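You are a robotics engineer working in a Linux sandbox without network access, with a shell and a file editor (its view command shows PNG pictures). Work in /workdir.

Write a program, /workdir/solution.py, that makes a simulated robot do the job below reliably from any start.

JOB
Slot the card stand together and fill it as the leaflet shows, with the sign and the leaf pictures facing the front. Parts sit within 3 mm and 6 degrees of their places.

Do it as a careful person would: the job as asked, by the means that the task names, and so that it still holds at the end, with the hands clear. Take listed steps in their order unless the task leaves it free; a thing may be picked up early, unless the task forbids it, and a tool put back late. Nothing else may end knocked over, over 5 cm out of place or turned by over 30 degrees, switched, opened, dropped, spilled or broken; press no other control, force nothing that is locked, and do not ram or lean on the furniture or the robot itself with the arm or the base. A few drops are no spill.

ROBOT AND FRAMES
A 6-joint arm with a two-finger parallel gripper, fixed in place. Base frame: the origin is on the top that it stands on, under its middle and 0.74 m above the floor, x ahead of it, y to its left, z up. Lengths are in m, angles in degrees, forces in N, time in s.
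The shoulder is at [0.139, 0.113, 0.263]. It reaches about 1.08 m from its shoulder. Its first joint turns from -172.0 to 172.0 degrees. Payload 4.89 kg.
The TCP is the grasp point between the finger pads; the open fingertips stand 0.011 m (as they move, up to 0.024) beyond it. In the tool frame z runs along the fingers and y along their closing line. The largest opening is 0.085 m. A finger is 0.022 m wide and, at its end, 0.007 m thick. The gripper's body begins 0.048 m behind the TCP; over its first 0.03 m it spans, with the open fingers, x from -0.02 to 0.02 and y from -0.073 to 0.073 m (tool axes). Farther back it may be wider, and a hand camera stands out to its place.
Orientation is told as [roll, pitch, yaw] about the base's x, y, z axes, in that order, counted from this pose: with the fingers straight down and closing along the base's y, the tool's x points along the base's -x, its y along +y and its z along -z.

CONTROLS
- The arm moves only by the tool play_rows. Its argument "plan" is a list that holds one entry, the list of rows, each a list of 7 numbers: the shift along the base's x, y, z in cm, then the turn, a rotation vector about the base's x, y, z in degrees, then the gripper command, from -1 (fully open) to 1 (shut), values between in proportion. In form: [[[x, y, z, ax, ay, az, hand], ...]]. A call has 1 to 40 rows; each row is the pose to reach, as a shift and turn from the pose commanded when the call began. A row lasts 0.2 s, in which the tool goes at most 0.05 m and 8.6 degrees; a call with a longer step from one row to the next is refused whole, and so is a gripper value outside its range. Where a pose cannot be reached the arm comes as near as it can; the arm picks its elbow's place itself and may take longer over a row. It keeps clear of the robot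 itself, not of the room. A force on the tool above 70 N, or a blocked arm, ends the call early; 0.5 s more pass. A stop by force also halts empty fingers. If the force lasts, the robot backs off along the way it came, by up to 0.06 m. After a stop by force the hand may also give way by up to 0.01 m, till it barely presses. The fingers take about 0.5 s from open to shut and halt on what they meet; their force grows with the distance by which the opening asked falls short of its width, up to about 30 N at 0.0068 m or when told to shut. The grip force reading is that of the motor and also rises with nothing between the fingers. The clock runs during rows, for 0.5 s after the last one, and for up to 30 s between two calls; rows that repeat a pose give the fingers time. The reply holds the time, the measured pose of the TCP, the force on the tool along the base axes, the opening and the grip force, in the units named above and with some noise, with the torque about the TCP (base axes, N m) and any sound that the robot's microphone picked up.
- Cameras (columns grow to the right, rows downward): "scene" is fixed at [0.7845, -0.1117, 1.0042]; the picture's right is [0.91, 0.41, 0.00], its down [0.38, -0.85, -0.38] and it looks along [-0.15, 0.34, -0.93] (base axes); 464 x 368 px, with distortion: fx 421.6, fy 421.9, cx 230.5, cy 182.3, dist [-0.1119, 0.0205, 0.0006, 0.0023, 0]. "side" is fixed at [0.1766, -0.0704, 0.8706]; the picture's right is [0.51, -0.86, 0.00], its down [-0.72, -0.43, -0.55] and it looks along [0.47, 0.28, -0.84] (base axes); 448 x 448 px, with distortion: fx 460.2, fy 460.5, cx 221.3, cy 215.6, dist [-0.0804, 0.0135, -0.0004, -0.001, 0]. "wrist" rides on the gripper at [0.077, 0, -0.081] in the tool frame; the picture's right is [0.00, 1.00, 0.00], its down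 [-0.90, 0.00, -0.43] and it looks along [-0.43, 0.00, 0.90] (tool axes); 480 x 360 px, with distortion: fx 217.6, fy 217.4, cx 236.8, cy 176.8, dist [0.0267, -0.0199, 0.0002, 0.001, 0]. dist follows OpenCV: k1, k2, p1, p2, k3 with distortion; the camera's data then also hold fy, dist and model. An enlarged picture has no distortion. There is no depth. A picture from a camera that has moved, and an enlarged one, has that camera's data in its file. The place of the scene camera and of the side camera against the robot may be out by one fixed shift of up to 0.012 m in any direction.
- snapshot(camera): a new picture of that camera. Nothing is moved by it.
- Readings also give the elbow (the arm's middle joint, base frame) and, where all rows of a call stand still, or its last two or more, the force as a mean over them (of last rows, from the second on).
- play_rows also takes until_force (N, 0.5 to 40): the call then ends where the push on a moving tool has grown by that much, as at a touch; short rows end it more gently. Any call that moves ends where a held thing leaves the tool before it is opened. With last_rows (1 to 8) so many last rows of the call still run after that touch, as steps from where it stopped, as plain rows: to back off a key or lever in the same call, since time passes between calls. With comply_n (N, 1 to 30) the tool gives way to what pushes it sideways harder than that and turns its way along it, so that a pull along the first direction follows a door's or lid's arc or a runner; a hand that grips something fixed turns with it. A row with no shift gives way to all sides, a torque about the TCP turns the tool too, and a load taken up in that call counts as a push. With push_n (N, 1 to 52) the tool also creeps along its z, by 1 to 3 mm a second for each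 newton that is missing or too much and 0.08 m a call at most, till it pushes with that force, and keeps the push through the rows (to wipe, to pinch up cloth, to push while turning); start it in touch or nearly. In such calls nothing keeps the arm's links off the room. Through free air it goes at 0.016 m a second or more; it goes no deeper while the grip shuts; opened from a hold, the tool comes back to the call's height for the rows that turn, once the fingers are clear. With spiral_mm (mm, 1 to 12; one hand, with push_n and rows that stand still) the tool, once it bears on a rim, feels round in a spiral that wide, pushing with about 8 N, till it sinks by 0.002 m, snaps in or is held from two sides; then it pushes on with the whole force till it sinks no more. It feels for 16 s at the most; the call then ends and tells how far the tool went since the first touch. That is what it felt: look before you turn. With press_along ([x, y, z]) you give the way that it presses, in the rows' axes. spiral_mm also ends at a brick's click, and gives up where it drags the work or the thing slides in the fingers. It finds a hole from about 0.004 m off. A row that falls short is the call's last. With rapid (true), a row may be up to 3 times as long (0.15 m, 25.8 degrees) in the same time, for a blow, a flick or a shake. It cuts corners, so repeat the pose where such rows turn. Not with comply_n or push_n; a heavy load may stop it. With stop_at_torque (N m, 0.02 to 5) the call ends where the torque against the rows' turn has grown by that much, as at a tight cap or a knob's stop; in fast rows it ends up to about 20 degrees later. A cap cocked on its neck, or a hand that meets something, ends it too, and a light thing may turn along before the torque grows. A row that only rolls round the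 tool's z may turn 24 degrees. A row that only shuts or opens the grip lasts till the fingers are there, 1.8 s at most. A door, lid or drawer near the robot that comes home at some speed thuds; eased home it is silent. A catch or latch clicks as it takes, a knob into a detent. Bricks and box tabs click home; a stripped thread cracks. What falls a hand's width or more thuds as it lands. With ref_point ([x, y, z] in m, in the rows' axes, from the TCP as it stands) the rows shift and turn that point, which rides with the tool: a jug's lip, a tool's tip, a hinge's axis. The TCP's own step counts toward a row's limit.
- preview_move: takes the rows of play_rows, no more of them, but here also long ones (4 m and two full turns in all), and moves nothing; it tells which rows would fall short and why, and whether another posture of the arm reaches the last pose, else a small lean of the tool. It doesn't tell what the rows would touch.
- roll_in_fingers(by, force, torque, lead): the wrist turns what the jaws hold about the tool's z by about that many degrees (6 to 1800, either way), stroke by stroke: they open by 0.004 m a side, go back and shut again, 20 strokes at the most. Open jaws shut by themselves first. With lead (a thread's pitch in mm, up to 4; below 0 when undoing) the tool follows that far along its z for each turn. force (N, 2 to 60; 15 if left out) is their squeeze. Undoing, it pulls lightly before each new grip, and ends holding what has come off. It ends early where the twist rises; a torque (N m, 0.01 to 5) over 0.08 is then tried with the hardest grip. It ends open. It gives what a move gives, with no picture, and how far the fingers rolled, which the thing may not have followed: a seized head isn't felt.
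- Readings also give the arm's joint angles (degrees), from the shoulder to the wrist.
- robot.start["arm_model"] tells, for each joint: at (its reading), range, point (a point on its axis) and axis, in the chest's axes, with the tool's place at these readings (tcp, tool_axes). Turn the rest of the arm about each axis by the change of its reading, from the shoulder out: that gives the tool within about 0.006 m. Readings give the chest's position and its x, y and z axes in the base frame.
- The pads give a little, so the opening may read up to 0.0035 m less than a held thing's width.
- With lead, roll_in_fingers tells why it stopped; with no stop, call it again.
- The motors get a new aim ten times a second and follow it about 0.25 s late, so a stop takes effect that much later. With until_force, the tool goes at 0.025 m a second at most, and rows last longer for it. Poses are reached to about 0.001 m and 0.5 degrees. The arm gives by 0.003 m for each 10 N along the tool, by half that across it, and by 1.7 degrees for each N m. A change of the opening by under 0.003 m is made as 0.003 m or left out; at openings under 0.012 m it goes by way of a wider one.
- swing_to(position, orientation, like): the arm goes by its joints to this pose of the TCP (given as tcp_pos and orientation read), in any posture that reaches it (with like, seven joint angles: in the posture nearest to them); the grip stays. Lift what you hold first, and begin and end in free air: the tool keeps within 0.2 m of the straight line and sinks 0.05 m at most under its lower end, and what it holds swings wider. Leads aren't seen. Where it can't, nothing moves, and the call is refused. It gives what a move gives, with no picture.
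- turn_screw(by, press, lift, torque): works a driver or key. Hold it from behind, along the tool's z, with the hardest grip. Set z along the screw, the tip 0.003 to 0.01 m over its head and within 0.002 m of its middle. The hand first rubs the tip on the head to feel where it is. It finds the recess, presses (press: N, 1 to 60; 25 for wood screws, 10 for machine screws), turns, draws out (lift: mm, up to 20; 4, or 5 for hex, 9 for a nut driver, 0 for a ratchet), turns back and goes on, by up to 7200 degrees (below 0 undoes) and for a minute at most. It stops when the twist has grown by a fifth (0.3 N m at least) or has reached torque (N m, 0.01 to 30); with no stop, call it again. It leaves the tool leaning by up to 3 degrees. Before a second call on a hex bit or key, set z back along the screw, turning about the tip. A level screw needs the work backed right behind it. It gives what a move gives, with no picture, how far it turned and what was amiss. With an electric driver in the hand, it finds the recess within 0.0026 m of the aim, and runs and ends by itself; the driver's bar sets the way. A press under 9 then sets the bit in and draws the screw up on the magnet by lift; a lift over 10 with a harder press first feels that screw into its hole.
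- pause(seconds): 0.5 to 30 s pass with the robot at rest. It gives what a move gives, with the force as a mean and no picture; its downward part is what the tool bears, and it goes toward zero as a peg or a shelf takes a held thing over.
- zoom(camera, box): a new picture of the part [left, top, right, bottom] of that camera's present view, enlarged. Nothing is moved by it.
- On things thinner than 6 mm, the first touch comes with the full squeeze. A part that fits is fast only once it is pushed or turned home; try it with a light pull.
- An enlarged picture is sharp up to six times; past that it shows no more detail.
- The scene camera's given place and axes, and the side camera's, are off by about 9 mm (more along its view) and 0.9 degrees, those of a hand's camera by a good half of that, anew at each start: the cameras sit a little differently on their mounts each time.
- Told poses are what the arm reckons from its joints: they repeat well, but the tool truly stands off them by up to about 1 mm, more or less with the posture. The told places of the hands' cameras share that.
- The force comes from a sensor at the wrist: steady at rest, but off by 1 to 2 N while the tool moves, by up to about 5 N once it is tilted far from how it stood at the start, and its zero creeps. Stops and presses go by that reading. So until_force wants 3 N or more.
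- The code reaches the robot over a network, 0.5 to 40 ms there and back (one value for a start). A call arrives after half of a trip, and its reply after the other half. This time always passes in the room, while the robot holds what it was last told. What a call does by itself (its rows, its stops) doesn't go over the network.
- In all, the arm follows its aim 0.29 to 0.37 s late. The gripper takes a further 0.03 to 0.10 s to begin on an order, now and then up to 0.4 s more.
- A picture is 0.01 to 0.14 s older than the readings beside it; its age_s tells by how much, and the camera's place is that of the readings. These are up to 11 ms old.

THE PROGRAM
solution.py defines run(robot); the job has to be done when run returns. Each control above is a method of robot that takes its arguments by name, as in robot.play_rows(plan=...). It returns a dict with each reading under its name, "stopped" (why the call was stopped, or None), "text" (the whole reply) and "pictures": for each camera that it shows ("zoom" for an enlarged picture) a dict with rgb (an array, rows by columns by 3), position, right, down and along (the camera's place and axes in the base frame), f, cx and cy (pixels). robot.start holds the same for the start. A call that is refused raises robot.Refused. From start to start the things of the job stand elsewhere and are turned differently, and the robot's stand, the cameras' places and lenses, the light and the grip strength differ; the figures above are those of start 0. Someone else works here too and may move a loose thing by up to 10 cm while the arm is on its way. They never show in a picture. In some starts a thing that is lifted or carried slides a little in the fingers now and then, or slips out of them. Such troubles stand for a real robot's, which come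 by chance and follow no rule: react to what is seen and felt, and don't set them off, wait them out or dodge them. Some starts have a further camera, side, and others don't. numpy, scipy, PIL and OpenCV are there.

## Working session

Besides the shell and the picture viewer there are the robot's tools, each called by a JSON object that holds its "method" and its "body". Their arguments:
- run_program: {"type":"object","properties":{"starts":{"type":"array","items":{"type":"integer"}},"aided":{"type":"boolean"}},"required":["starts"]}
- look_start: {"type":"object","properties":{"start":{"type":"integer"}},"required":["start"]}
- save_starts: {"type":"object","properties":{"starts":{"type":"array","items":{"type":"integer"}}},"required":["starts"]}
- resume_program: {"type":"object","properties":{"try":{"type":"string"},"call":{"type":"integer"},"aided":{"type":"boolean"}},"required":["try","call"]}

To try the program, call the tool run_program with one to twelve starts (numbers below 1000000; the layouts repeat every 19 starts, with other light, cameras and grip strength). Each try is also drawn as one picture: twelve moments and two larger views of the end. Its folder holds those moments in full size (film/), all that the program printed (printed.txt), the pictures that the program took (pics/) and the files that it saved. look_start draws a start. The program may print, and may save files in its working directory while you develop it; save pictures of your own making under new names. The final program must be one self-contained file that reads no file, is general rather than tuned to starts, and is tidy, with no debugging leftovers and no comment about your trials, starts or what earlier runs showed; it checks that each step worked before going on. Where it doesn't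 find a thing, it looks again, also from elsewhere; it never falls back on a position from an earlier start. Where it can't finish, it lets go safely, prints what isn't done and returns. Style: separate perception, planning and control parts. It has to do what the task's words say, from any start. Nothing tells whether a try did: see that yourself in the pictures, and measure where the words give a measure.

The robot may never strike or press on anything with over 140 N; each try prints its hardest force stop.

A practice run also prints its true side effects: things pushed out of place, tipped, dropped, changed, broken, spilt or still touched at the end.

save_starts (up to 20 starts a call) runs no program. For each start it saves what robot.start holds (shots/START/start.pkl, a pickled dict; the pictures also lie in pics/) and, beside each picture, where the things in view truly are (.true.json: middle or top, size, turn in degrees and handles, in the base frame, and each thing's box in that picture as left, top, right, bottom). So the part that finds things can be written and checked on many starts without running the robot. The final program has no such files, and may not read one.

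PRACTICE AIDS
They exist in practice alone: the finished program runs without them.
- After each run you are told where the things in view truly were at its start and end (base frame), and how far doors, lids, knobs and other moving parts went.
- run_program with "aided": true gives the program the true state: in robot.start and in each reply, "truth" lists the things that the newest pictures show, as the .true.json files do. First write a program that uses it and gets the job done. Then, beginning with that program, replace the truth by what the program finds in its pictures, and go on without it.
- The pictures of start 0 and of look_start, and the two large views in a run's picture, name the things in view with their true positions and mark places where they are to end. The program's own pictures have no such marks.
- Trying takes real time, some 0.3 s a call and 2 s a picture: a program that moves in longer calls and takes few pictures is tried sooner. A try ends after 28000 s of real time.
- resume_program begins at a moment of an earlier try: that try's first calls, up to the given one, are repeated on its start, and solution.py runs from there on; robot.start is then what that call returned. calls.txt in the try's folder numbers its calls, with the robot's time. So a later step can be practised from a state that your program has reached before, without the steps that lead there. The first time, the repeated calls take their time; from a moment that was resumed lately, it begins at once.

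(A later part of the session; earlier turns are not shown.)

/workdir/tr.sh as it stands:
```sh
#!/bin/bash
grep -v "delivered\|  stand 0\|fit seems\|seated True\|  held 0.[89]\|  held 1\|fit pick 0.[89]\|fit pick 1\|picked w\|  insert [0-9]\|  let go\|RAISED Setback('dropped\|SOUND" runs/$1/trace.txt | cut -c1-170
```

{"method": "run_program", "body": {"starts": [128,129,130,131,132,133,134,135,136,137,138,139]}}

```text
start 128: the program ran to its end; ended at 470 s after 270 calls; force stops 0; side effects: none; picture: runs/045_start128/film.png
truly, at the start (base frame, m): stand base middle [0.76, 0.217, 0.024], turned 1.0 degrees; stepped side middle [0.625, 0.191, 0.075], turned 1.0 degrees; stepped side middle [0.57, 0.189, 0.075], turned 1.0 degrees; sign rail middle [0.469, 0.061, 0.039], turned 1.0 degrees; plain rail middle [0.467, 0.121, 0.039], turned 1.0 degrees; plain rail middle [0.465, 0.181, 0.039], turned 1.0 degrees; plain rail middle [0.464, 0.241, 0.039], turned 1.0 degrees; plain rail middle [0.462, 0.301, 0.039], turned 1.0 degrees; red card box middle [1.067, 0.131, 0.048], turned 1.0 degrees; yellow card box middle [0.924, 0.258, 0.048], turned 1.0 degrees; green card box middle [0.927, 0.128, 0.048], turned 1.0 degrees; purple card box middle [1.064, 0.261, 0.048], turned 1.0 degrees; green leaf blotter middle [0.237, 0.373, 0.024], turned 0.0 degrees; red leaf blotter middle [0.237, 0.275, 0.024], turned 0.0 degrees; card stand leaflet middle [0.703, 0.508, 0.133], turned 3.0 degrees; leaf press leaflet middle [0.025, 0.564, 0.133], turned 0.0 degrees
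truly, at the end (base frame, m): stand base middle [0.76, 0.216, 0.024], turned 1.0 degrees; stepped side middle [0.796, 0.224, 0.094], turned 1.0 degrees; stepped side middle [0.724, 0.222, 0.094], turned 1.0 degrees; sign rail middle [0.761, 0.17, 0.07], turned 1.0 degrees; plain rail middle [0.76, 0.222, 0.11], turned 1.0 degrees; plain rail middle [0.76, 0.196, 0.09], turned 1.0 degrees; plain rail middle [0.759, 0.248, 0.13], turned 1.0 degrees; plain rail middle [0.759, 0.274, 0.15], turned 1.0 degrees; red card box middle [0.762, 0.182, 0.119], turned 1.0 degrees; yellow card box middle [0.761, 0.209, 0.139], turned 1.0 degrees; green card box middle [0.761, 0.235, 0.159], turned 1.0 degrees; purple card box middle [0.759, 0.261, 0.179], turned 1.0 degrees; green leaf blotter middle [0.237, 0.373, 0.024], turned 0.0 degrees; red leaf blotter middle [0.237, 0.275, 0.024], turned 0.0 degrees; card stand leaflet middle [0.703, 0.508, 0.133], turned 3.0 degrees; leaf press leaflet middle [0.025, 0.564, 0.133], turned 0.0 degrees
cpu 63 calls 271

start 129: the program ran to its end; ended at 499 s after 276 calls; force stops 0; side effects: none; picture: runs/045_start129/film.png
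truly, at the start (base frame, m): stand base middle [0.764, 0.214, 0.024], turned -1.0 degrees; stepped side middle [0.629, 0.194, 0.075], turned -1.0 degrees; stepped side middle [0.574, 0.195, 0.075], turned -1.0 degrees; sign rail middle [0.466, 0.072, 0.039], turned -1.0 degrees; plain rail middle [0.467, 0.132, 0.039], turned -1.0 degrees; plain rail middle [0.469, 0.192, 0.039], turned -1.0 degrees; plain rail middle [0.47, 0.252, 0.039], turned -1.0 degrees; plain rail middle [0.471, 0.312, 0.039], turned -1.0 degrees; red card box middle [1.067, 0.114, 0.048], turned -1.0 degrees; yellow card box middle [0.93, 0.247, 0.048], turned -1.0 degrees; green card box middle [0.927, 0.117, 0.048], turned -1.0 degrees; purple card box middle [1.07, 0.244, 0.048], turned -1.0 degrees; felt pad middle [0.237, 0.177, 0.024], turned 0.0 degrees; grey project board middle [0.764, 0.19, 0.014], turned -1.0 degrees
truly, at the end (base frame, m): stand base middle [0.764, 0.213, 0.024], turned -1.0 degrees; stepped side middle [0.8, 0.22, 0.094], turned -1.0 degrees; stepped side middle [0.728, 0.221, 0.094], turned -1.0 degrees; sign rail middle [0.764, 0.168, 0.07], turned -1.0 degrees; plain rail middle [0.764, 0.193, 0.09], turned -1.0 degrees; plain rail middle [0.765, 0.245, 0.13], turned -1.0 degrees; plain rail middle [0.764, 0.219, 0.11], turned -1.0 degrees; plain rail middle [0.766, 0.271, 0.15], turned -1.0 degrees; red card box middle [0.764, 0.18, 0.119], turned -1.0 degrees; yellow card box middle [0.764, 0.206, 0.139], turned -1.0 degrees; green card box middle [0.765, 0.232, 0.159], turned -1.0 degrees; purple card box middle [0.765, 0.259, 0.179], turned 0.0 degrees; felt pad middle [0.237, 0.177, 0.024], turned 0.0 degrees; grey project board middle [0.764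, 0.19, 0.014], turned -1.0 degrees
cpu 64 calls 277

start 130: the program ran to its end; ended at 489 s after 272 calls; force stops 0; side effects: none; picture: runs/045_start130/film.png
truly, at the start (base frame, m): stand base middle [0.76, 0.231, 0.024], turned 0.0 degrees; stepped side middle [0.625, 0.208, 0.075], turned 0.0 degrees; stepped side middle [0.57, 0.208, 0.075], turned 0.0 degrees; sign rail middle [0.465, 0.082, 0.039], turned 0.0 degrees; plain rail middle [0.465, 0.142, 0.039], turned 0.0 degrees; plain rail middle [0.465, 0.202, 0.039], turned 0.0 degrees; plain rail middle [0.465, 0.262, 0.039], turned 0.0 degrees; plain rail middle [0.465, 0.322, 0.039], turned 0.0 degrees; red card box middle [1.065, 0.137, 0.048], turned 0.0 degrees; yellow card box middle [0.925, 0.267, 0.048], turned 0.0 degrees; green card box middle [0.925, 0.137, 0.048], turned 0.0 degrees; purple card box middle [1.065, 0.267, 0.048], turned 0.0 degrees; felt pad middle [0.237, 0.177, 0.024], turned 0.0 degrees
truly, at the end (base frame, m): stand base middle [0.761, 0.229, 0.024], turned 0.0 degrees; stepped side middle [0.797, 0.236, 0.094], turned 0.0 degrees; stepped side middle [0.725, 0.237, 0.094], turned 0.0 degrees; sign rail middle [0.761, 0.183, 0.07], turned 0.0 degrees; plain rail middle [0.761, 0.235, 0.11], turned -1.0 degrees; plain rail middle [0.761, 0.209, 0.09], turned -1.0 degrees; plain rail middle [0.761, 0.261, 0.13], turned 0.0 degrees; plain rail middle [0.762, 0.287, 0.15], turned -1.0 degrees; red card box middle [0.761, 0.197, 0.119], turned 0.0 degrees; yellow card box middle [0.761, 0.223, 0.139], turned -1.0 degrees; green card box middle [0.762, 0.247, 0.159], turned -1.0 degrees; purple card box middle [0.762, 0.275, 0.179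], turned -1.0 degrees; felt pad middle [0.237, 0.177, 0.024], turned 0.0 degrees
cpu 65 calls 273

start 131: the program ran to its end; ended at 476 s after 275 calls; force stops 0; side effects: none; picture: runs/045_start131/film.png
truly, at the start (base frame, m): stand base middle [0.76, 0.231, 0.024], turned 0.0 degrees; stepped side middle [0.625, 0.208, 0.075], turned 0.0 degrees; stepped side middle [0.57, 0.208, 0.075], turned 0.0 degrees; sign rail middle [0.465, 0.082, 0.039], turned 0.0 degrees; plain rail middle [0.465, 0.142, 0.039], turned 0.0 degrees; plain rail middle [0.465, 0.202, 0.039], turned 0.0 degrees; plain rail middle [0.465, 0.262, 0.039], turned 0.0 degrees; plain rail middle [0.465, 0.322, 0.039], turned 0.0 degrees; red card box middle [1.065, 0.137, 0.048], turned 0.0 degrees; yellow card box middle [0.925, 0.267, 0.048], turned 0.0 degrees; green card box middle [0.925, 0.137, 0.048], turned 0.0 degrees; purple card box middle [1.065, 0.267, 0.048], turned 0.0 degrees; grey project board middle [0.76, 0.207, 0.014], turned 0.0 degrees; card stand leaflet middle [0.739, 0.523, 0.133], turned -11.0 degrees
truly, at the end (base frame, m): stand base middle [0.76, 0.23, 0.024], turned 0.0 degrees; stepped side middle [0.796, 0.237, 0.094], turned 0.0 degrees; stepped side middle [0.724, 0.237, 0.094], turned 0.0 degrees; sign rail middle [0.76, 0.184, 0.07], turned 0.0 degrees; plain rail middle [0.76, 0.236, 0.11], turned 0.0 degrees; plain rail middle [0.76, 0.21, 0.09], turned 0.0 degrees; plain rail middle [0.76, 0.262, 0.13], turned 0.0 degrees; plain rail middle [0.76, 0.288, 0.15], turned 1.0 degrees; red card box middle [0.76, 0.197, 0.119], turned 0.0 degrees; yellow card box middle [0.76, 0.223, 0.139], turned 0.0 degrees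; green card box middle [0.76, 0.249, 0.159], turned 1.0 degrees; purple card box middle [0.761, 0.275, 0.179], turned 0.0 degrees; grey project board middle [0.76, 0.207, 0.014], turned 0.0 degrees; card stand leaflet middle [0.739, 0.523, 0.133], turned -11.0 degrees
cpu 65 calls 276

start 132: the program ran to its end; ended at 479 s after 270 calls; force stops 0; side effects: none; picture: runs/045_start132/film.png
truly, at the start (base frame, m): stand base middle [0.76, 0.231, 0.024], turned 0.0 degrees; stepped side middle [0.625, 0.208, 0.075], turned 0.0 degrees; stepped side middle [0.57, 0.208, 0.075], turned 0.0 degrees; sign rail middle [0.465, 0.082, 0.039], turned 0.0 degrees; plain rail middle [0.465, 0.142, 0.039], turned 0.0 degrees; plain rail middle [0.465, 0.202, 0.039], turned 0.0 degrees; plain rail middle [0.465, 0.262, 0.039], turned 0.0 degrees; plain rail middle [0.465, 0.322, 0.039], turned 0.0 degrees; red card box middle [1.065, 0.137, 0.048], turned 0.0 degrees; yellow card box middle [0.925, 0.267, 0.048], turned 0.0 degrees; green card box middle [0.925, 0.137, 0.048], turned 0.0 degrees; purple card box middle [1.065, 0.267, 0.048], turned 0.0 degrees; grey project board middle [0.76, 0.207, 0.014], turned 0.0 degrees
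truly, at the end (base frame, m): stand base middle [0.76, 0.23, 0.024], turned 0.0 degrees; stepped side middle [0.796, 0.238, 0.094], turned 0.0 degrees; stepped side middle [0.724, 0.238, 0.094], turned 0.0 degrees; sign rail middle [0.76, 0.185, 0.07], turned 0.0 degrees; plain rail middle [0.76, 0.21, 0.09], turned 0.0 degrees; plain rail middle [0.76, 0.237, 0.11], turned 0.0 degrees; plain rail middle [0.76, 0.263, 0.13], turned 0.0 degrees; plain rail middle [0.76, 0.289, 0.15], turned 0.0 degrees; red card box middle [0.761, 0.198, 0.119], turned 0.0 degrees; yellow card box middle [0.76, 0.223, 0.139], turned 0.0 degrees; green card box middle [0.761, 0.25, 0.159], turned 0.0 degrees; purple card box middle [0.761, 0.275, 0.179], turned -1.0 degrees; grey project board middle [0.76, 0.207, 0.014], turned 0.0 degrees
cpu 60 calls 271

start 133: the program ran to its end; ended at 649 s after 325 calls; force stops 0; side effects: none; picture: runs/045_start133/film.png
truly, at the start (base frame, m): stand base middle [0.66, 0.23, 0.024], turned 0.0 degrees; stepped side middle [0.525, 0.208, 0.075], turned 0.0 degrees; stepped side middle [0.47, 0.208, 0.075], turned 0.0 degrees; sign rail middle [0.365, 0.082, 0.039], turned 0.0 degrees; plain rail middle [0.365, 0.142, 0.039], turned 0.0 degrees; plain rail middle [0.365, 0.202, 0.039], turned 0.0 degrees; plain rail middle [0.365, 0.262, 0.039], turned 0.0 degrees; plain rail middle [0.365, 0.322, 0.039], turned 0.0 degrees; red card box middle [0.965, 0.137, 0.048], turned 0.0 degrees; yellow card box middle [0.825, 0.267, 0.048], turned 0.0 degrees; green card box middle [0.825, 0.137, 0.048], turned 0.0 degrees; purple card box middle [0.965, 0.267, 0.048], turned 0.0 degrees; card stand leaflet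 middle [0.636, 0.524, 0.133], turned 8.0 degrees; green leaf blotter middle [0.137, 0.373, 0.024], turned 0.0 degrees; grey project board middle [0.66, 0.207, 0.014], turned 0.0 degrees
truly, at the end (base frame, m): stand base middle [0.661, 0.229, 0.024], turned -1.0 degrees; stepped side middle [0.698, 0.236, 0.094], turned -1.0 degrees; stepped side middle [0.626, 0.236, 0.094], turned -1.0 degrees; sign rail middle [0.661, 0.183, 0.07], turned -1.0 degrees; plain rail middle [0.662, 0.235, 0.11], turned -1.0 degrees; plain rail middle [0.661, 0.209, 0.09], turned -1.0 degrees; plain rail middle [0.662, 0.261, 0.13], turned -1.0 degrees; plain rail middle [0.662, 0.287, 0.15], turned -1.0 degrees; red card box middle [0.661, 0.195, 0.119], turned -1.0 degrees; yellow card box middle [0.662, 0.223, 0.139], turned 0.0 degrees; green card box middle [0.662, 0.247, 0.159], turned -1.0 degrees; purple card box middle [0.661, 0.274, 0.179], turned -1.0 degrees; card stand leaflet middle [0.636, 0.524, 0.133], turned 8.0 degrees; green leaf blotter middle [0.137, 0.373, 0.024], turned 0.0 degrees; grey project board middle [0.66, 0.207, 0.014], turned 0.0 degrees
Setback: stopped in row 6: the held thing left the tool; the commanded pose is now the measured one
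cpu 118 calls 326

start 134: the program ran to its end; ended at 506 s after 292 calls; force stops 0; side effects: none; picture: runs/045_start134/film.png
truly, at the start (base frame, m): stand base middle [0.76, 0.23, 0.024], turned 0.0 degrees; stepped side middle [0.625, 0.208, 0.075], turned 0.0 degrees; stepped side middle [0.57, 0.208, 0.075], turned 0.0 degrees; sign rail middle [0.465, 0.082, 0.039], turned 0.0 degrees; plain rail middle [0.465, 0.142, 0.039], turned 0.0 degrees; plain rail middle [0.465, 0.202, 0.039], turned 0.0 degrees; plain rail middle [0.465, 0.262, 0.039], turned 0.0 degrees; plain rail middle [0.465, 0.322, 0.039], turned 0.0 degrees; red card box middle [1.065, 0.137, 0.048], turned 0.0 degrees; yellow card box middle [0.925, 0.267, 0.048], turned 0.0 degrees; green card box middle [0.925, 0.137, 0.048], turned 0.0 degrees; purple card box middle [1.065, 0.267, 0.048], turned 0.0 degrees; green leaf blotter middle [0.237, 0.373, 0.024], turned 0.0 degrees; red leaf blotter middle [0.237, 0.275, 0.024], turned 0.0 degrees; leaf press leaflet middle [0.025, 0.564, 0.133], turned 0.0 degrees; felt pad middle [0.237, 0.177, 0.024], turned 0.0 degrees
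truly, at the end (base frame, m): stand base middle [0.761, 0.231, 0.024], turned 0.0 degrees; stepped side middle [0.797, 0.238, 0.094], turned -1.0 degrees; stepped side middle [0.725, 0.238, 0.094], turned -1.0 degrees; sign rail middle [0.76, 0.185, 0.07], turned -1.0 degrees; plain rail middle [0.761, 0.237, 0.11], turned -1.0 degrees; plain rail middle [0.761, 0.211, 0.09], turned -1.0 degrees; plain rail middle [0.761, 0.263, 0.13], turned 0.0 degrees; plain rail middle [0.761, 0.289, 0.15], turned -1.0 degrees; red card box middle [0.76, 0.198, 0.119], turned -1.0 degrees; yellow card box middle [0.761, 0.224, 0.139], turned -1.0 degrees; green card box middle [0.761, 0.25, 0.159], turned -1.0 degrees; purple card box middle [0.762, 0.276, 0.179], turned -1.0 degrees; green leaf blotter middle [0.237, 0.373, 0.024], turned 0.0 degrees; red leaf blotter middle [0.237, 0.275, 0.024], turned 0.0 degrees; leaf press leaflet middle [0.025, 0.564, 0.133], turned 0.0 degrees; felt pad middle [0.237, 0.177, 0.024], turned 0.0 degrees
Setback: the left stepped side didn't go in
cpu 68 calls 293

start 135: the program ran to its end; ended at 555 s after 298 calls; force stops 0; side effects: none; picture: runs/045_start135/film.png
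truly, at the start (base frame, m): stand base middle [0.76, 0.231, 0.024], turned 0.0 degrees; stepped side middle [0.625, 0.208, 0.075], turned 0.0 degrees; stepped side middle [0.57, 0.208, 0.075], turned 0.0 degrees; sign rail middle [0.465, 0.082, 0.039], turned 0.0 degrees; plain rail middle [0.465, 0.142, 0.039], turned 0.0 degrees; plain rail middle [0.465, 0.202, 0.039], turned 0.0 degrees; plain rail middle [0.465, 0.262, 0.039], turned 0.0 degrees; plain rail middle [0.465, 0.322, 0.039], turned 0.0 degrees; red card box middle [1.065, 0.137, 0.048], turned 0.0 degrees; yellow card box middle [0.925, 0.267, 0.048], turned 0.0 degrees; green card box middle [0.925, 0.137, 0.048], turned 0.0 degrees; purple card box middle [1.065, 0.267, 0.048], turned 0.0 degrees; felt pad middle [0.237, 0.177, 0.024], turned 0.0 degrees; red leaf blotter middle [0.237, 0.275, 0.024], turned 0.0 degrees; grey project board middle [0.76, 0.207, 0.014], turned 0.0 degrees
truly, at the end (base frame, m): stand base middle [0.76, 0.23, 0.024], turned 0.0 degrees; stepped side middle [0.796, 0.237, 0.094], turned 0.0 degrees; stepped side middle [0.724, 0.237, 0.094], turned 0.0 degrees; sign rail middle [0.76, 0.184, 0.07], turned 0.0 degrees; plain rail middle [0.76, 0.21, 0.09], turned 0.0 degrees; plain rail middle [0.76, 0.262, 0.13], turned 0.0 degrees; plain rail middle [0.76, 0.236, 0.11], turned 0.0 degrees; plain rail middle [0.761, 0.288, 0.15], turned 0.0 degrees; red card box middle [0.76, 0.197, 0.119], turned 0.0 degrees; yellow card box middle [0.759, 0.222, 0.139], turned 0.0 degrees; green card box middle [0.76, 0.249, 0.159], turned 0.0 degrees; purple card box middle [0.761, 0.275, 0.179], turned 0.0 degrees; felt pad middle [0.237, 0.177, 0.024], turned 0.0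 degrees; red leaf blotter middle [0.237, 0.275, 0.024], turned 0.0 degrees; grey project board middle [0.76, 0.207, 0.014], turned 0.0 degrees
Setback: stopped in row 5: the held thing left the tool; the commanded pose is now the measured one
cpu 82 calls 299

start 136: the program ran to its end; ended at 521 s after 297 calls; force stops 0; side effects: none; picture: runs/045_start136/film.png
truly, at the start (base frame, m): stand base middle [0.76, 0.231, 0.024], turned 0.0 degrees; stepped side middle [0.625, 0.208, 0.075], turned 0.0 degrees; stepped side middle [0.57, 0.208, 0.075], turned 0.0 degrees; sign rail middle [0.465, 0.082, 0.039], turned 0.0 degrees; plain rail middle [0.465, 0.142, 0.039], turned 0.0 degrees; plain rail middle [0.465, 0.202, 0.039], turned 0.0 degrees; plain rail middle [0.465, 0.262, 0.039], turned 0.0 degrees; plain rail middle [0.465, 0.322, 0.039], turned 0.0 degrees; red card box middle [1.065, 0.137, 0.048], turned 0.0 degrees; yellow card box middle [0.925, 0.267, 0.048], turned 0.0 degrees; green card box middle [0.925, 0.137, 0.048], turned 0.0 degrees; purple card box middle [1.065, 0.267, 0.048], turned 0.0 degrees
truly, at the end (base frame, m): stand base middle [0.76, 0.229, 0.024], turned -1.0 degrees; stepped side middle [0.796, 0.236, 0.094], turned -1.0 degrees; stepped side middle [0.724, 0.237, 0.094], turned -1.0 degrees; sign rail middle [0.759, 0.183, 0.07], turned -1.0 degrees; plain rail middle [0.76, 0.209, 0.09], turned -1.0 degrees; plain rail middle [0.76, 0.235, 0.11], turned -1.0 degrees; plain rail middle [0.76, 0.261, 0.13], turned -1.0 degrees; plain rail middle [0.761, 0.287, 0.15], turned -1.0 degrees; red card box middle [0.76, 0.195, 0.119], turned -1.0 degrees; yellow card box middle [0.76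, 0.223, 0.139], turned -1.0 degrees; green card box middle [0.761, 0.247, 0.159], turned -1.0 degrees; purple card box middle [0.76, 0.274, 0.179], turned -1.0 degrees
Setback: the right stepped side didn't go in
cpu 67 calls 298

start 137: the program ran to its end; ended at 489 s after 271 calls; force stops 0; side effects: none; picture: runs/045_start137/film.png
truly, at the start (base frame, m): stand base middle [0.71, 0.23, 0.024], turned 0.0 degrees; stepped side middle [0.575, 0.208, 0.075], turned 0.0 degrees; stepped side middle [0.52, 0.208, 0.075], turned 0.0 degrees; sign rail middle [0.415, 0.082, 0.039], turned 0.0 degrees; plain rail middle [0.415, 0.142, 0.039], turned 0.0 degrees; plain rail middle [0.415, 0.202, 0.039], turned 0.0 degrees; plain rail middle [0.415, 0.262, 0.039], turned 0.0 degrees; plain rail middle [0.415, 0.322, 0.039], turned 0.0 degrees; red card box middle [1.015, 0.137, 0.048], turned 0.0 degrees; yellow card box middle [0.875, 0.267, 0.048], turned 0.0 degrees; green card box middle [0.875, 0.137, 0.048], turned 0.0 degrees; purple card box middle [1.015, 0.267, 0.048], turned 0.0 degrees; green leaf blotter middle [0.187, 0.373, 0.024], turned 0.0 degrees; red leaf blotter middle [0.187, 0.275, 0.024], turned 0.0 degrees; felt pad middle [0.187, 0.177, 0.024], turned 0.0 degrees; leaf press leaflet middle [-0.025, 0.564, 0.133], turned 0.0 degrees
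truly, at the end (base frame, m): stand base middle [0.71, 0.23, 0.024], turned 0.0 degrees; stepped side middle [0.746, 0.237, 0.094], turned 0.0 degrees; stepped side middle [0.674, 0.237, 0.094], turned 0.0 degrees; sign rail middle [0.711, 0.184, 0.07], turned 0.0 degrees; plain rail middle [0.71, 0.21, 0.09], turned 0.0 degrees; plain rail middle [0.71, 0.236, 0.11], turned 0.0 degrees; plain rail middle [0.71, 0.262, 0.13], turned 0.0 degrees; plain rail middle [0.71, 0.288, 0.15], turned 0.0 degrees; red card box middle [0.711, 0.197, 0.119], turned 0.0 degrees; yellow card box middle [0.71, 0.223, 0.139], turned 0.0 degrees; green card box middle [0.71, 0.249, 0.159], turned 0.0 degrees; purple card box middle [0.711, 0.276, 0.179], turned 0.0 degrees; green leaf blotter middle [0.187, 0.373, 0.024], turned 0.0 degrees; red leaf blotter middle [0.187, 0.275, 0.024], turned 0.0 degrees; felt pad middle [0.187, 0.177, 0.024], turned 0.0 degrees; leaf press leaflet middle [-0.025, 0.564, 0.133], turned 0.0 degrees
cpu 61 calls 272

start 138: the program ran to its end; ended at 716 s after 364 calls; force stops 0; side effects: none; picture: runs/045_start138/film.png
truly, at the start (base frame, m): stand base middle [0.63, -0.322, 0.024], turned -45.0 degrees; stepped side middle [0.518, -0.243, 0.075], turned -45.0 degrees; stepped side middle [0.479, -0.204, 0.075], turned -45.0 degrees; sign rail middle [0.316, -0.22, 0.039], turned -45.0 degrees; plain rail middle [0.358, -0.177, 0.039], turned -45.0 degrees; plain rail middle [0.4, -0.135, 0.039], turned -45.0 degrees; plain rail middle [0.443, -0.092, 0.039], turned -45.0 degrees; plain rail middle [0.485, -0.049, 0.039], turned -45.0 degrees; red card box middle [0.78, -0.603, 0.048], turned -45.0 degrees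; yellow card box middle [0.773, -0.412, 0.048], turned -45.0 degrees; green card box middle [0.681, -0.505, 0.048], turned -45.0 degrees; purple card box middle [0.872, -0.511, 0.048], turned -45.0 degrees; grey project board middle [0.613, -0.339, 0.014], turned -45.0 degrees; card stand leaflet middle [0.76, -0.035, 0.133], turned -37.0 degrees
truly, at the end (base frame, m): stand base middle [0.629, -0.323, 0.024], turned -45.0 degrees; stepped side middle [0.66, -0.343, 0.094], turned -45.0 degrees; stepped side middle [0.609, -0.293, 0.094], turned -45.0 degrees; sign rail middle [0.597, -0.356, 0.07], turned -45.0 degrees; plain rail middle [0.633, -0.319, 0.11], turned 135.0 degrees; plain rail middle [0.615, -0.337, 0.09], turned 135.0 degrees; plain rail middle [0.652, -0.3, 0.13], turned -45.0 degrees; plain rail middle [0.671, -0.282, 0.15], turned -45.0 degrees; red card box middle [0.607, -0.347, 0.119], turned -44.0 degrees; yellow card box middle [0.625, -0.329, 0.139], turned -45.0 degrees; green card box middle [0.644, -0.31, 0.159], turned -45.0 degrees; purple card box middle [0.661, -0.292, 0.179], turned -45.0 degrees; grey project board middle [0.613, -0.339, 0.014], turned -45.0 degrees; card stand leaflet middle [0.76, -0.035, 0.133], turned -37.0 degrees
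Setback: stopped in row 5: the held thing left the tool; the commanded pose is now the measured one
Setback: the fingers met something at the plain rail 1
cpu 127 calls 365

start 139: the program ran to its end; ended at 488 s after 269 calls; force stops 0; side effects: none; picture: runs/045_start139/film.png
truly, at the start (base frame, m): stand base middle [0.624, -0.316, 0.024], turned -44.0 degrees; stepped side middle [0.511, -0.239, 0.075], turned -44.0 degrees; stepped side middle [0.471, -0.201, 0.075], turned -44.0 degrees; sign rail middle [0.308, -0.22, 0.039], turned -44.0 degrees; plain rail middle [0.35, -0.176, 0.039], turned -44.0 degrees; plain rail middle [0.391, -0.133, 0.039], turned -44.0 degrees; plain rail middle [0.433, -0.09, 0.039], turned -44.0 degrees; plain rail middle [0.474, -0.046, 0.039], turned -44.0 degrees; red card box middle [0.78, -0.595, 0.048], turned -44.0 degrees; yellow card box middle [0.769, -0.404, 0.048], turned -44.0 degrees; green card box middle [0.679, -0.498, 0.048], turned -44.0 degrees; purple card box middle [0.87, -0.501, 0.048], turned -44.0 degrees; green leaf blotter middle [0.361, 0.167, 0.024], turned -45.0 degrees; red leaf blotter middle [0.291, 0.098, 0.024], turned -45.0 degrees; felt pad middle [0.222, 0.028, 0.024], turned -45.0 degrees
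truly, at the end (base frame, m): stand base middle [0.624, -0.317, 0.024], turned -44.0 degrees; stepped side middle [0.655, -0.337, 0.094], turned -44.0 degrees; stepped side middle [0.603, -0.287, 0.094], turned -44.0 degrees; sign rail middle [0.592, -0.35, 0.07], turned -44.0 degrees; plain rail middle [0.61, -0.331, 0.09], turned -44.0 degrees; plain rail middle [0.628, -0.313, 0.11], turned -44.0 degrees; plain rail middle [0.646, -0.294, 0.13], turned -44.0 degrees; plain rail middle [0.664, -0.275, 0.15], turned -44.0 degrees; red card box middle [0.601, -0.342, 0.119], turned -44.0 degrees; yellow card box middle [0.619, -0.323, 0.139], turned -44.0 degrees; green card box middle [0.637, -0.303, 0.159], turned -44.0 degrees; purple card box middle [0.655, -0.284, 0.179], turned -43.0 degrees; green leaf blotter middle [0.361, 0.167, 0.024], turned -45.0 degrees; red leaf blotter middle [0.291, 0.098, 0.024], turned -45.0 degrees; felt pad middle [0.222, 0.028, 0.024], turned -45.0 degrees
cpu 65 calls 270
```

```bash
cd /workdir; grep -c OK /tmp/new.txt; grep -v OK /tmp/new.txt; ./tr.sh 045_start138; grep -l blocked runs/045*/trace.txt; for r in 045_start134 045_start136; do echo $r; grep -B8 -A12 "insert RAISED" runs/$r/trace.txt | cut -c1-150; done; cat t74.py
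```

```text
35
027_start44 121 sign rail    tilt None err None MISS 10s
[13] calibrate [ 77.4  -0.2 -78.3] [ 629.86 -322.33    9.14    0.      0.    -44.69] 1.00/924/17
[37] == right stepped side [10.  0. 82.] 0
[58] == left stepped side [10.  0. 82.] 0
[79] == sign rail [ 0.  0. 64.] 0
[100] == plain rail 1 [ 0.  0. 64.] 0
[108]    STOP stopped in row 5: the held thing left the tool; the commanded pose is now the measured one [0.4433, -0.1756, 0.1303] [-0.8, -0.6, 0.5] 0.0
[108] install RAISED Setback('stopped in row 5: the held thing left the tool; the commanded pose is now the measured one')
[116]    find_fallen plain rail 1 0.90/183/16 c=[ 386.01 -158.83   26.88] up=[-0.02  1.   -0.01] yaw=-44 12s
[122]    refit_fallen plain rail 1 0.85/294/18 c=[ 385.72 -158.3    26.85] up=[-0.  1.  0.] yaw=-45 2s
[122]   MOVE ('plain rail 2', 'faces', 6, 'slants', 0, 0, 'area', 351, 'c=[172.26  84.74  29.98] up=[0. 0. 1.] yaw=180') 22s
[122] == plain rail 2 [-3.  0. 66.] 0
[147]    refit_fallen plain rail 2 0.97/374/25 c=[ 810.68 -383.52   39.58] up=[0. 0. 1.] yaw=-44 2s
[147]   MOVE ('plain rail 1', 'edges', 60, 'slants', 45, 45, 'area', 108, 'c=[252.17 -35.32  67.98] up=[1. 0. 0.] yaw=30') 6s
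[147] == plain rail 1 [63. 10. 30.] 90
[157]   held 0.75/139/12 2 [-0.54  0.56  0.14 -0.15 -0.15 -0.71]
[171]    refit_fallen plain rail 1 0.91/504/20 c=[ 785.02 -524.97   77.26] up=[-1.  0. -0.] yaw=-66 2s
[171] == plain rail 1 [-21.   0.  66.] 23
[176] pick RAISED Setback('the fingers met something at the plain rail 1')
[176] install RAISED Setback('the fingers met something at the plain rail 1')
[183]    find_fallen plain rail 1 0.91/465/19 c=[ 784.76 -525.     77.21] up=[ 1. -0.  0.] yaw=9 8s
[189]    refit_fallen plain rail 1 0.92/504/22 c=[ 784.9  -524.96   77.24] up=[-1.  0. -0.] yaw=-71 3s
[189] == plain rail 1 [-44.   0.  66.] 19
[201]   held 0.75/72/14 2 [-1.27  0.08 -3.47 -0.04  1.09  0.11]
[210] == plain rail 2 [ 0.  0. 64.] 0
[231] == plain rail 3 [ 0.  0. 64.] 0
[252] == plain rail 4 [ 0.  0. 64.] 0
[273] == red card box [-3.  0. 85.] 8
[294] == yellow card box [24.  0. 84.] 0
[315] == green card box [ 0.  0. 84.] 0
[336] == purple card box [-6.  0. 86.] 14
[357] review begins
[363] REVIEW None
045_start134
[58]     fit seems_seated 0.77/149/13 [-1.15 -0.51  0.58 -0.21  0.06 -0.36]
[58]   seated True 1
[58] == left stepped side [10.  0. 82.] 0
[60]     fit pick 0.90/184/20 
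[65]   picked w 0.0061 [-0.36  0.7   0.71 -0.09  0.02  0.08]
[67]   stand 0 0.92/315/22 [ 0.64 -0.59  0.17 -0.05 -0.04 -0.19]
[70]   held 0.80/113/15 2 [ 2.29  0.71  0.32  0.   -1.45 -0.35]
[71]   stand 0 0.94/253/22 [-0.06 -0.42 -0.29 -0.04 -0.11  0.01]
[82] insert RAISED Setback("the left stepped side didn't go in")
[82] install RAISED Setback("the left stepped side didn't go in")
[84]   stand 0 0.91/310/21 [ 0.33  1.58  0.4  -0.   -0.04 -0.22]
[87]   held 0.80/113/15 2 [ 0.45 -0.02 -0.11 -0.   -0.33 -0.06]
[88]   stand 0 0.94/241/22 [-0.33 -0.42 -0.48 -0.04 -0.08  0.  ]
[93]   insert 5 [ 0.65 -0.17  1.27 -0.1  -0.38  0.19] [-0.9, 0.0, 1.2]
[93]   let go 0.0061 c=[724.25 237.29  94.08] up=[ 0.01 -0.    1.  ] yaw=89 [-0.9, 0.0, 1.2]
[96]     fit seems_seated 0.89/182/19 [-0.18  0.01  1.16 -0.03  0.15  0.07]
[96]     fit seems_seated 0.82/172/16 [-1.22 -0.23 -1.25 -0.24 -0.2  -0.07]
[96]     fit seems_seated 0.78/161/15 [-1.96 -0.3  -0.6  -0.33 -0.13 -0.2 ]
[96]   seated True 1
[96] == sign rail [ 0.  0. 64.] 0
[98]     fit pick 1.00/68/15 
045_start136
[25] delivered green card box [165.53 -91.59   0.3    0.29  -0.02  -0.14]
[25] delivered purple card box [305.2   38.09   0.27   0.31  -0.03  -0.01]
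[37] == right stepped side [10.  0. 82.] 0
[39]     fit pick 0.91/193/18 
[44]   picked w 0.0061 [ 0.26  0.79  0.54 -0.05  0.11  0.09]
[46]   stand 0 0.99/138/18 [ 0.02  0.49 -0.27 -0.02 -0.03  0.02]
[49]   held 0.87/123/14 2 [ 1.94  1.05  0.04 -0.01 -1.4   0.04]
[50]   stand 0 1.00/130/19 [-0.07 -0.09 -0.26 -0.02 -0.05  0.  ]
[61] insert RAISED Setback("the right stepped side didn't go in")
[61] install RAISED Setback("the right stepped side didn't go in")
[63]   stand 0 1.00/138/19 [ 0.18  0.06  0.22 -0.01 -0.02  0.03]
[66]   held 0.92/131/15 2 [ 0.97 -0.   -0.17 -0.01 -0.75 -0.  ]
[67]   stand 0 1.00/130/19 [-0.31 -0.17 -0.22 -0.01 -0.05 -0.  ]
[73]   insert 6 [ 0.37 -0.06  1.06  0.38  0.21  0.05] [-4.2, -0.9, 12.5]
[73]   let go 0.0061 c=[796.25 238.21  94.55] up=[-0.    0.01  1.  ] yaw=90 [-4.2, -0.9, 12.5]
[76]     fit seems_seated 0.90/174/22 [-0.27 -0.48  1.21 -0.23  0.25 -0.34]
[76]     fit seems_seated 0.87/164/20 [-0.41 -0.45 -1.73 -0.19 -0.4  -0.31]
[76]     fit seems_seated 0.75/143/14 [-0.18 -0.34 -0.73 -0.09  0.1  -0.18]
[76]   seated True 1
[76] == left stepped side [10.  0. 82.] 0
[78]     fit pick 0.90/186/20 
import pickle,sys
L=pickle.load(open(f'runs/{sys.argv[1]}/log.pkl','rb'))
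for rg in sys.argv[2:]:
  a,b=map(int,rg.split('-'))
  for i in range(a,b+1):
    n,k,r=L[i]
    if n=='play_rows': print(i,k.get('until_force','-'),len(k['plan'][0]),'to',[round(x*10,1) for x in k['plan'][0][-1][:3]],[round(x*1000,1) for x in r['tcp_pos']],r['orientation'],r['force'],r['moment'],r['width'],(r['stopped'] or '')[11:40])
  print()
```

```bash
cd /workdir; python t74.py 045_start138 172-177 190-197;  python t74.py 045_start134 72-82 89-94; python t74.py 045_start136 51-61; sed -n '/^\[171\]/,/^\[201\]/p' runs/045_start138/trace.txt | cut -c1-150
```

```text
172 - 29 to [-90.4, -11.9, -110.2] [695.5, -501.5, 121.4] [0.5, 67.3, 165.9] [0.1, -2.1, 4.7] [0.23, 0.65, 0.38] 0.0285 
174 - 2 to [13.5, -3.8, -4.9] [709.7, -506.1, 117.0] [-0.7, 67.0, 164.8] [-0.5, -2.3, 4.9] [0.25, 0.64, 0.41] 0.0285 
175 8 10 to [39.4, -9.5, -18.2] [744.9, -514.3, 101.6] [0.0, 66.2, 165.4] [0.1, -2.3, 5.4] [0.28, 0.7, 0.41] 0.0285 row 10: the force on the tool
176 - 3 to [-49.3, 12.5, 20.7] [696.1, -502.0, 122.0] [-0.3, 66.8, 165.4] [-0.2, -2.2, 5.1] [0.26, 0.7, 0.4] 0.0285 
177 - 40 to [26.6, -35.5, 166.3] [722.3, -536.8, 288.6] [2.6, -14.9, 8.5] [-0.1, -0.3, 1.5] [0.0, 0.06, 0.06] 0.0285 

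190 - 29 to [-92.4, -12.5, -92.1] [695.1, -502.0, 139.8] [-0.9, 71.1, 164.8] [1.0, -2.3, 4.5] [0.23, 0.68, 0.39] 0.0285 
192 - 2 to [13.0, -2.8, -3.9] [708.2, -504.9, 136.3] [-0.1, 70.7, 165.6] [-0.3, -3.3, 4.7] [0.26, 0.64, 0.54] 0.0285 
193 8 10 to [41.0, -10.6, -15.1] [749.1, -515.4, 121.3] [0.4, 71.2, 165.7] [0.1, -2.9, 4.3] [0.24, 0.62, 0.48] 0.0285 
194 - 2 to [0.1, -0.1, -0.1] [749.2, -515.4, 121.4] [-0.2, 70.7, 165.2] [0.0, -2.2, 4.7] [0.24, 0.64, 0.39] 0.0285 
195 - 3 to [0.0, 0.0, 0.0] [749.1, -515.4, 121.4] [-0.1, 70.7, 165.2] [-0.3, -2.5, 4.8] [0.23, 0.61, 0.41] 0.0059 
196 - 6 to [0.0, 0.0, 24.0] [749.1, -515.5, 145.1] [-0.2, 70.7, 165.2] [0.3, -3.1, 4.4] [0.27, 0.65, 0.51] 0.0059 
197 - 36 to [-165.3, 209.4, 116.5] [584.0, -306.4, 261.7] [0.0, -19.2, -44.8] [-0.8, -0.7, 0.3] [0.13, -0.05, 0.06] 0.0059 

72 8 6 to [0.6, -0.9, -23.6] [724.7, 244.9, 131.7] [0.3, 1.4, 89.5] [-0.6, -0.1, 0.4] [0.05, -0.08, 0.0] 0.0061 
73 8 2 to [0.2, 0.5, -4.8] [725.3, 245.8, 127.7] [-0.1, 1.6, 89.4] [-0.4, -0.3, 0.5] [0.06, -0.05, 0.01] 0.0061 
74 8 2 to [-0.4, -0.4, -3.8] [724.8, 244.8, 123.5] [-0.1, 1.6, 89.4] [-0.3, -0.5, 0.0] [0.07, -0.05, 0.01] 0.0061 
75 8 2 to [0.1, 0.6, -1.1] [725.2, 245.8, 122.2] [-0.1, 1.6, 89.4] [-0.2, -0.5, 0.8] [0.09, -0.04, 0.0] 0.0061 
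76 10 11 to [-0.3, -0.4, -27.3] [725.3, 245.7, 121.8] [-0.1, 1.4, 89.5] [-0.3, -0.1, 1.5] [0.08, -0.06, 0.0] 0.0061 row 4: the force on the tool 
77 14 8 to [-0.4, -0.3, -18.9] [725.6, 245.1, 120.3] [0.2, 1.2, 89.5] [-0.8, -0.4, 0.2] [0.08, -0.05, 0.02] 0.0061 row 5: the force on the tool 
78 8 2 to [-0.6, 2.3, 3.0] [724.5, 247.6, 123.7] [-0.2, 1.4, 89.5] [-0.6, -0.6, -0.1] [0.1, -0.09, -0.01] 0.0061 
79 10 8 to [0.5, -0.2, -20.8] [724.5, 247.6, 118.0] [0.0, 1.5, 89.7] [-0.1, -0.1, -0.1] [0.03, -0.02, -0.03] 0.0061 row 5: the force on the tool 
80 8 3 to [0.4, -4.2, 3.0] [725.2, 243.9, 121.4] [0.0, 1.5, 89.2] [-0.2, 0.1, 0.3] [0.03, -0.03, 0.0] 0.0061 
81 10 8 to [-0.3, -0.5, -18.5] [725.5, 243.9, 121.3] [0.0, 1.5, 89.2] [-0.5, 0.1, 1.0] [0.0, -0.04, -0.01] 0.0061 row 4: the force on the tool 
82 - 3 to [0.0, 0.0, 11.0] [725.4, 243.7, 131.9] [0.0, 1.6, 89.2] [-0.5, -0.2, -0.2] [0.05, -0.08, -0.02] 0.0061 

89 8 6 to [-0.3, -0.2, -22.7] [724.9, 247.5, 132.4] [-0.1, 1.5, 89.2] [-0.1, -0.7, 0.4] [0.13, -0.01, 0.01] 0.0061 
90 8 3 to [0.1, -0.8, -5.5] [725.1, 246.3, 127.1] [0.1, 2.0, 89.2] [-0.5, -0.1, 0.8] [0.04, -0.08, 0.0] 0.0061 
91 8 2 to [-0.1, 0.4, -3.2] [725.1, 246.0, 123.8] [0.1, 2.0, 89.2] [-0.5, -0.2, 0.6] [0.05, -0.07, 0.01] 0.0061 
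92 8 2 to [-0.1, 0.7, -1.4] [724.6, 247.3, 122.5] [-0.1, 1.5, 89.7] [-0.6, -0.5, 0.7] [0.1, -0.09, -0.01] 0.0061 
93 10 11 to [0.4, -0.6, -27.6] [725.0, 246.8, 110.2] [-0.1, 1.4, 89.5] [-0.9, 0.0, 1.2] [0.05, 0.06, 0.0] 0.0061 row 8: the force on the tool 
94 - 3 to [0.0, 0.0, 0.0] [725.0, 246.9, 110.4] [-0.2, 1.8, 89.1] [-0.1, -0.2, 0.7] [0.04, -0.01, 0.0] 0.016 

51 8 6 to [0.6, -0.3, -23.1] [797.2, 247.2, 132.2] [0.0, 1.7, 89.3] [-0.1, 0.2, 0.0] [-0.04, 0.0, 0.01] 0.0061 
52 8 2 to [-0.2, 0.1, -5.0] [797.2, 247.0, 127.4] [0.3, 1.0, 89.3] [-0.5, 0.2, -0.5] [-0.02, -0.04, 0.01] 0.0061 
53 8 2 to [-0.2, 0.3, -3.2] [796.9, 247.4, 123.9] [0.0, 1.7, 89.9] [-0.5, -0.1, -0.3] [0.01, -0.05, 0.0] 0.0061 
54 8 2 to [0.1, -0.1, -1.2] [796.9, 247.1, 123.0] [-0.2, 1.2, 89.3] [-0.7, 0.1, 0.1] [-0.02, -0.08, 0.01] 0.0061 
55 10 11 to [0.1, 0.2, -27.8] [796.8, 246.9, 121.4] [-0.3, 1.2, 89.3] [-0.2, -0.3, 1.3] [0.03, -0.11, -0.03] 0.0061 row 4: the force on the tool 
56 14 8 to [0.2, 0.4, -18.2] [797.1, 247.1, 121.3] [-0.2, 1.3, 89.3] [-0.7, -0.3, 0.8] [-0.03, -0.07, -0.03] 0.0061 row 5: the force on the tool 
57 8 2 to [-0.1, 2.2, 3.0] [795.9, 249.5, 123.8] [0.3, 1.1, 89.9] [-0.5, -0.1, -0.7] [-0.01, -0.08, -0.02] 0.0061 
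58 10 8 to [1.1, -0.2, -20.6] [796.6, 249.2, 121.6] [0.4, 1.2, 89.8] [-0.7, 0.4, 0.8] [-0.1, -0.06, -0.01] 0.0061 row 5: the force on the tool 
59 8 3 to [0.4, -3.9, 3.0] [796.8, 245.0, 124.1] [-0.1, 1.4, 89.3] [-0.7, 0.4, -1.0] [-0.06, -0.06, -0.01] 0.0061 
60 10 8 to [0.2, 0.3, -20.9] [797.2, 245.3, 121.6] [-0.1, 1.4, 89.3] [-0.4, 0.0, 0.2] [0.0, 0.02, 0.0] 0.0061 row 4: the force on the tool 
61 - 3 to [0.0, 0.0, 11.0] [797.2, 245.2, 132.7] [-0.1, 1.4, 89.3] [-0.4, 0.3, -1.2] [-0.05, -0.03, 0.02] 0.0061 

[171]    refit_fallen plain rail 1 0.91/504/20 c=[ 785.02 -524.97   77.26] up=[-1.  0. -0.] yaw=-66 2s
[171] == plain rail 1 [-21.   0.  66.] 23
[173]     fit pick 0.90/97/22 
[176] pick RAISED Setback('the fingers met something at the plain rail 1')
[176] install RAISED Setback('the fingers met something at the plain rail 1')
[183]    find_fallen plain rail 1 0.91/465/19 c=[ 784.76 -525.     77.21] up=[ 1. -0.  0.] yaw=9 8s
[189]    refit_fallen plain rail 1 0.92/504/22 c=[ 784.9  -524.96   77.24] up=[-1.  0. -0.] yaw=-71 3s
[189] == plain rail 1 [-44.   0.  66.] 19
[191]     fit pick 0.89/96/22 
[196]   picked w 0.0059 [-0.09 -0.17  0.68  0.03 -0.1  -0.04]
[198]   stand 0 0.93/508/21 [ 0.53  0.09 -0.21 -0.21 -0.11 -0.09]
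[201]   held 0.75/72/14 2 [-1.27  0.08 -3.47 -0.04  1.09  0.11]
```

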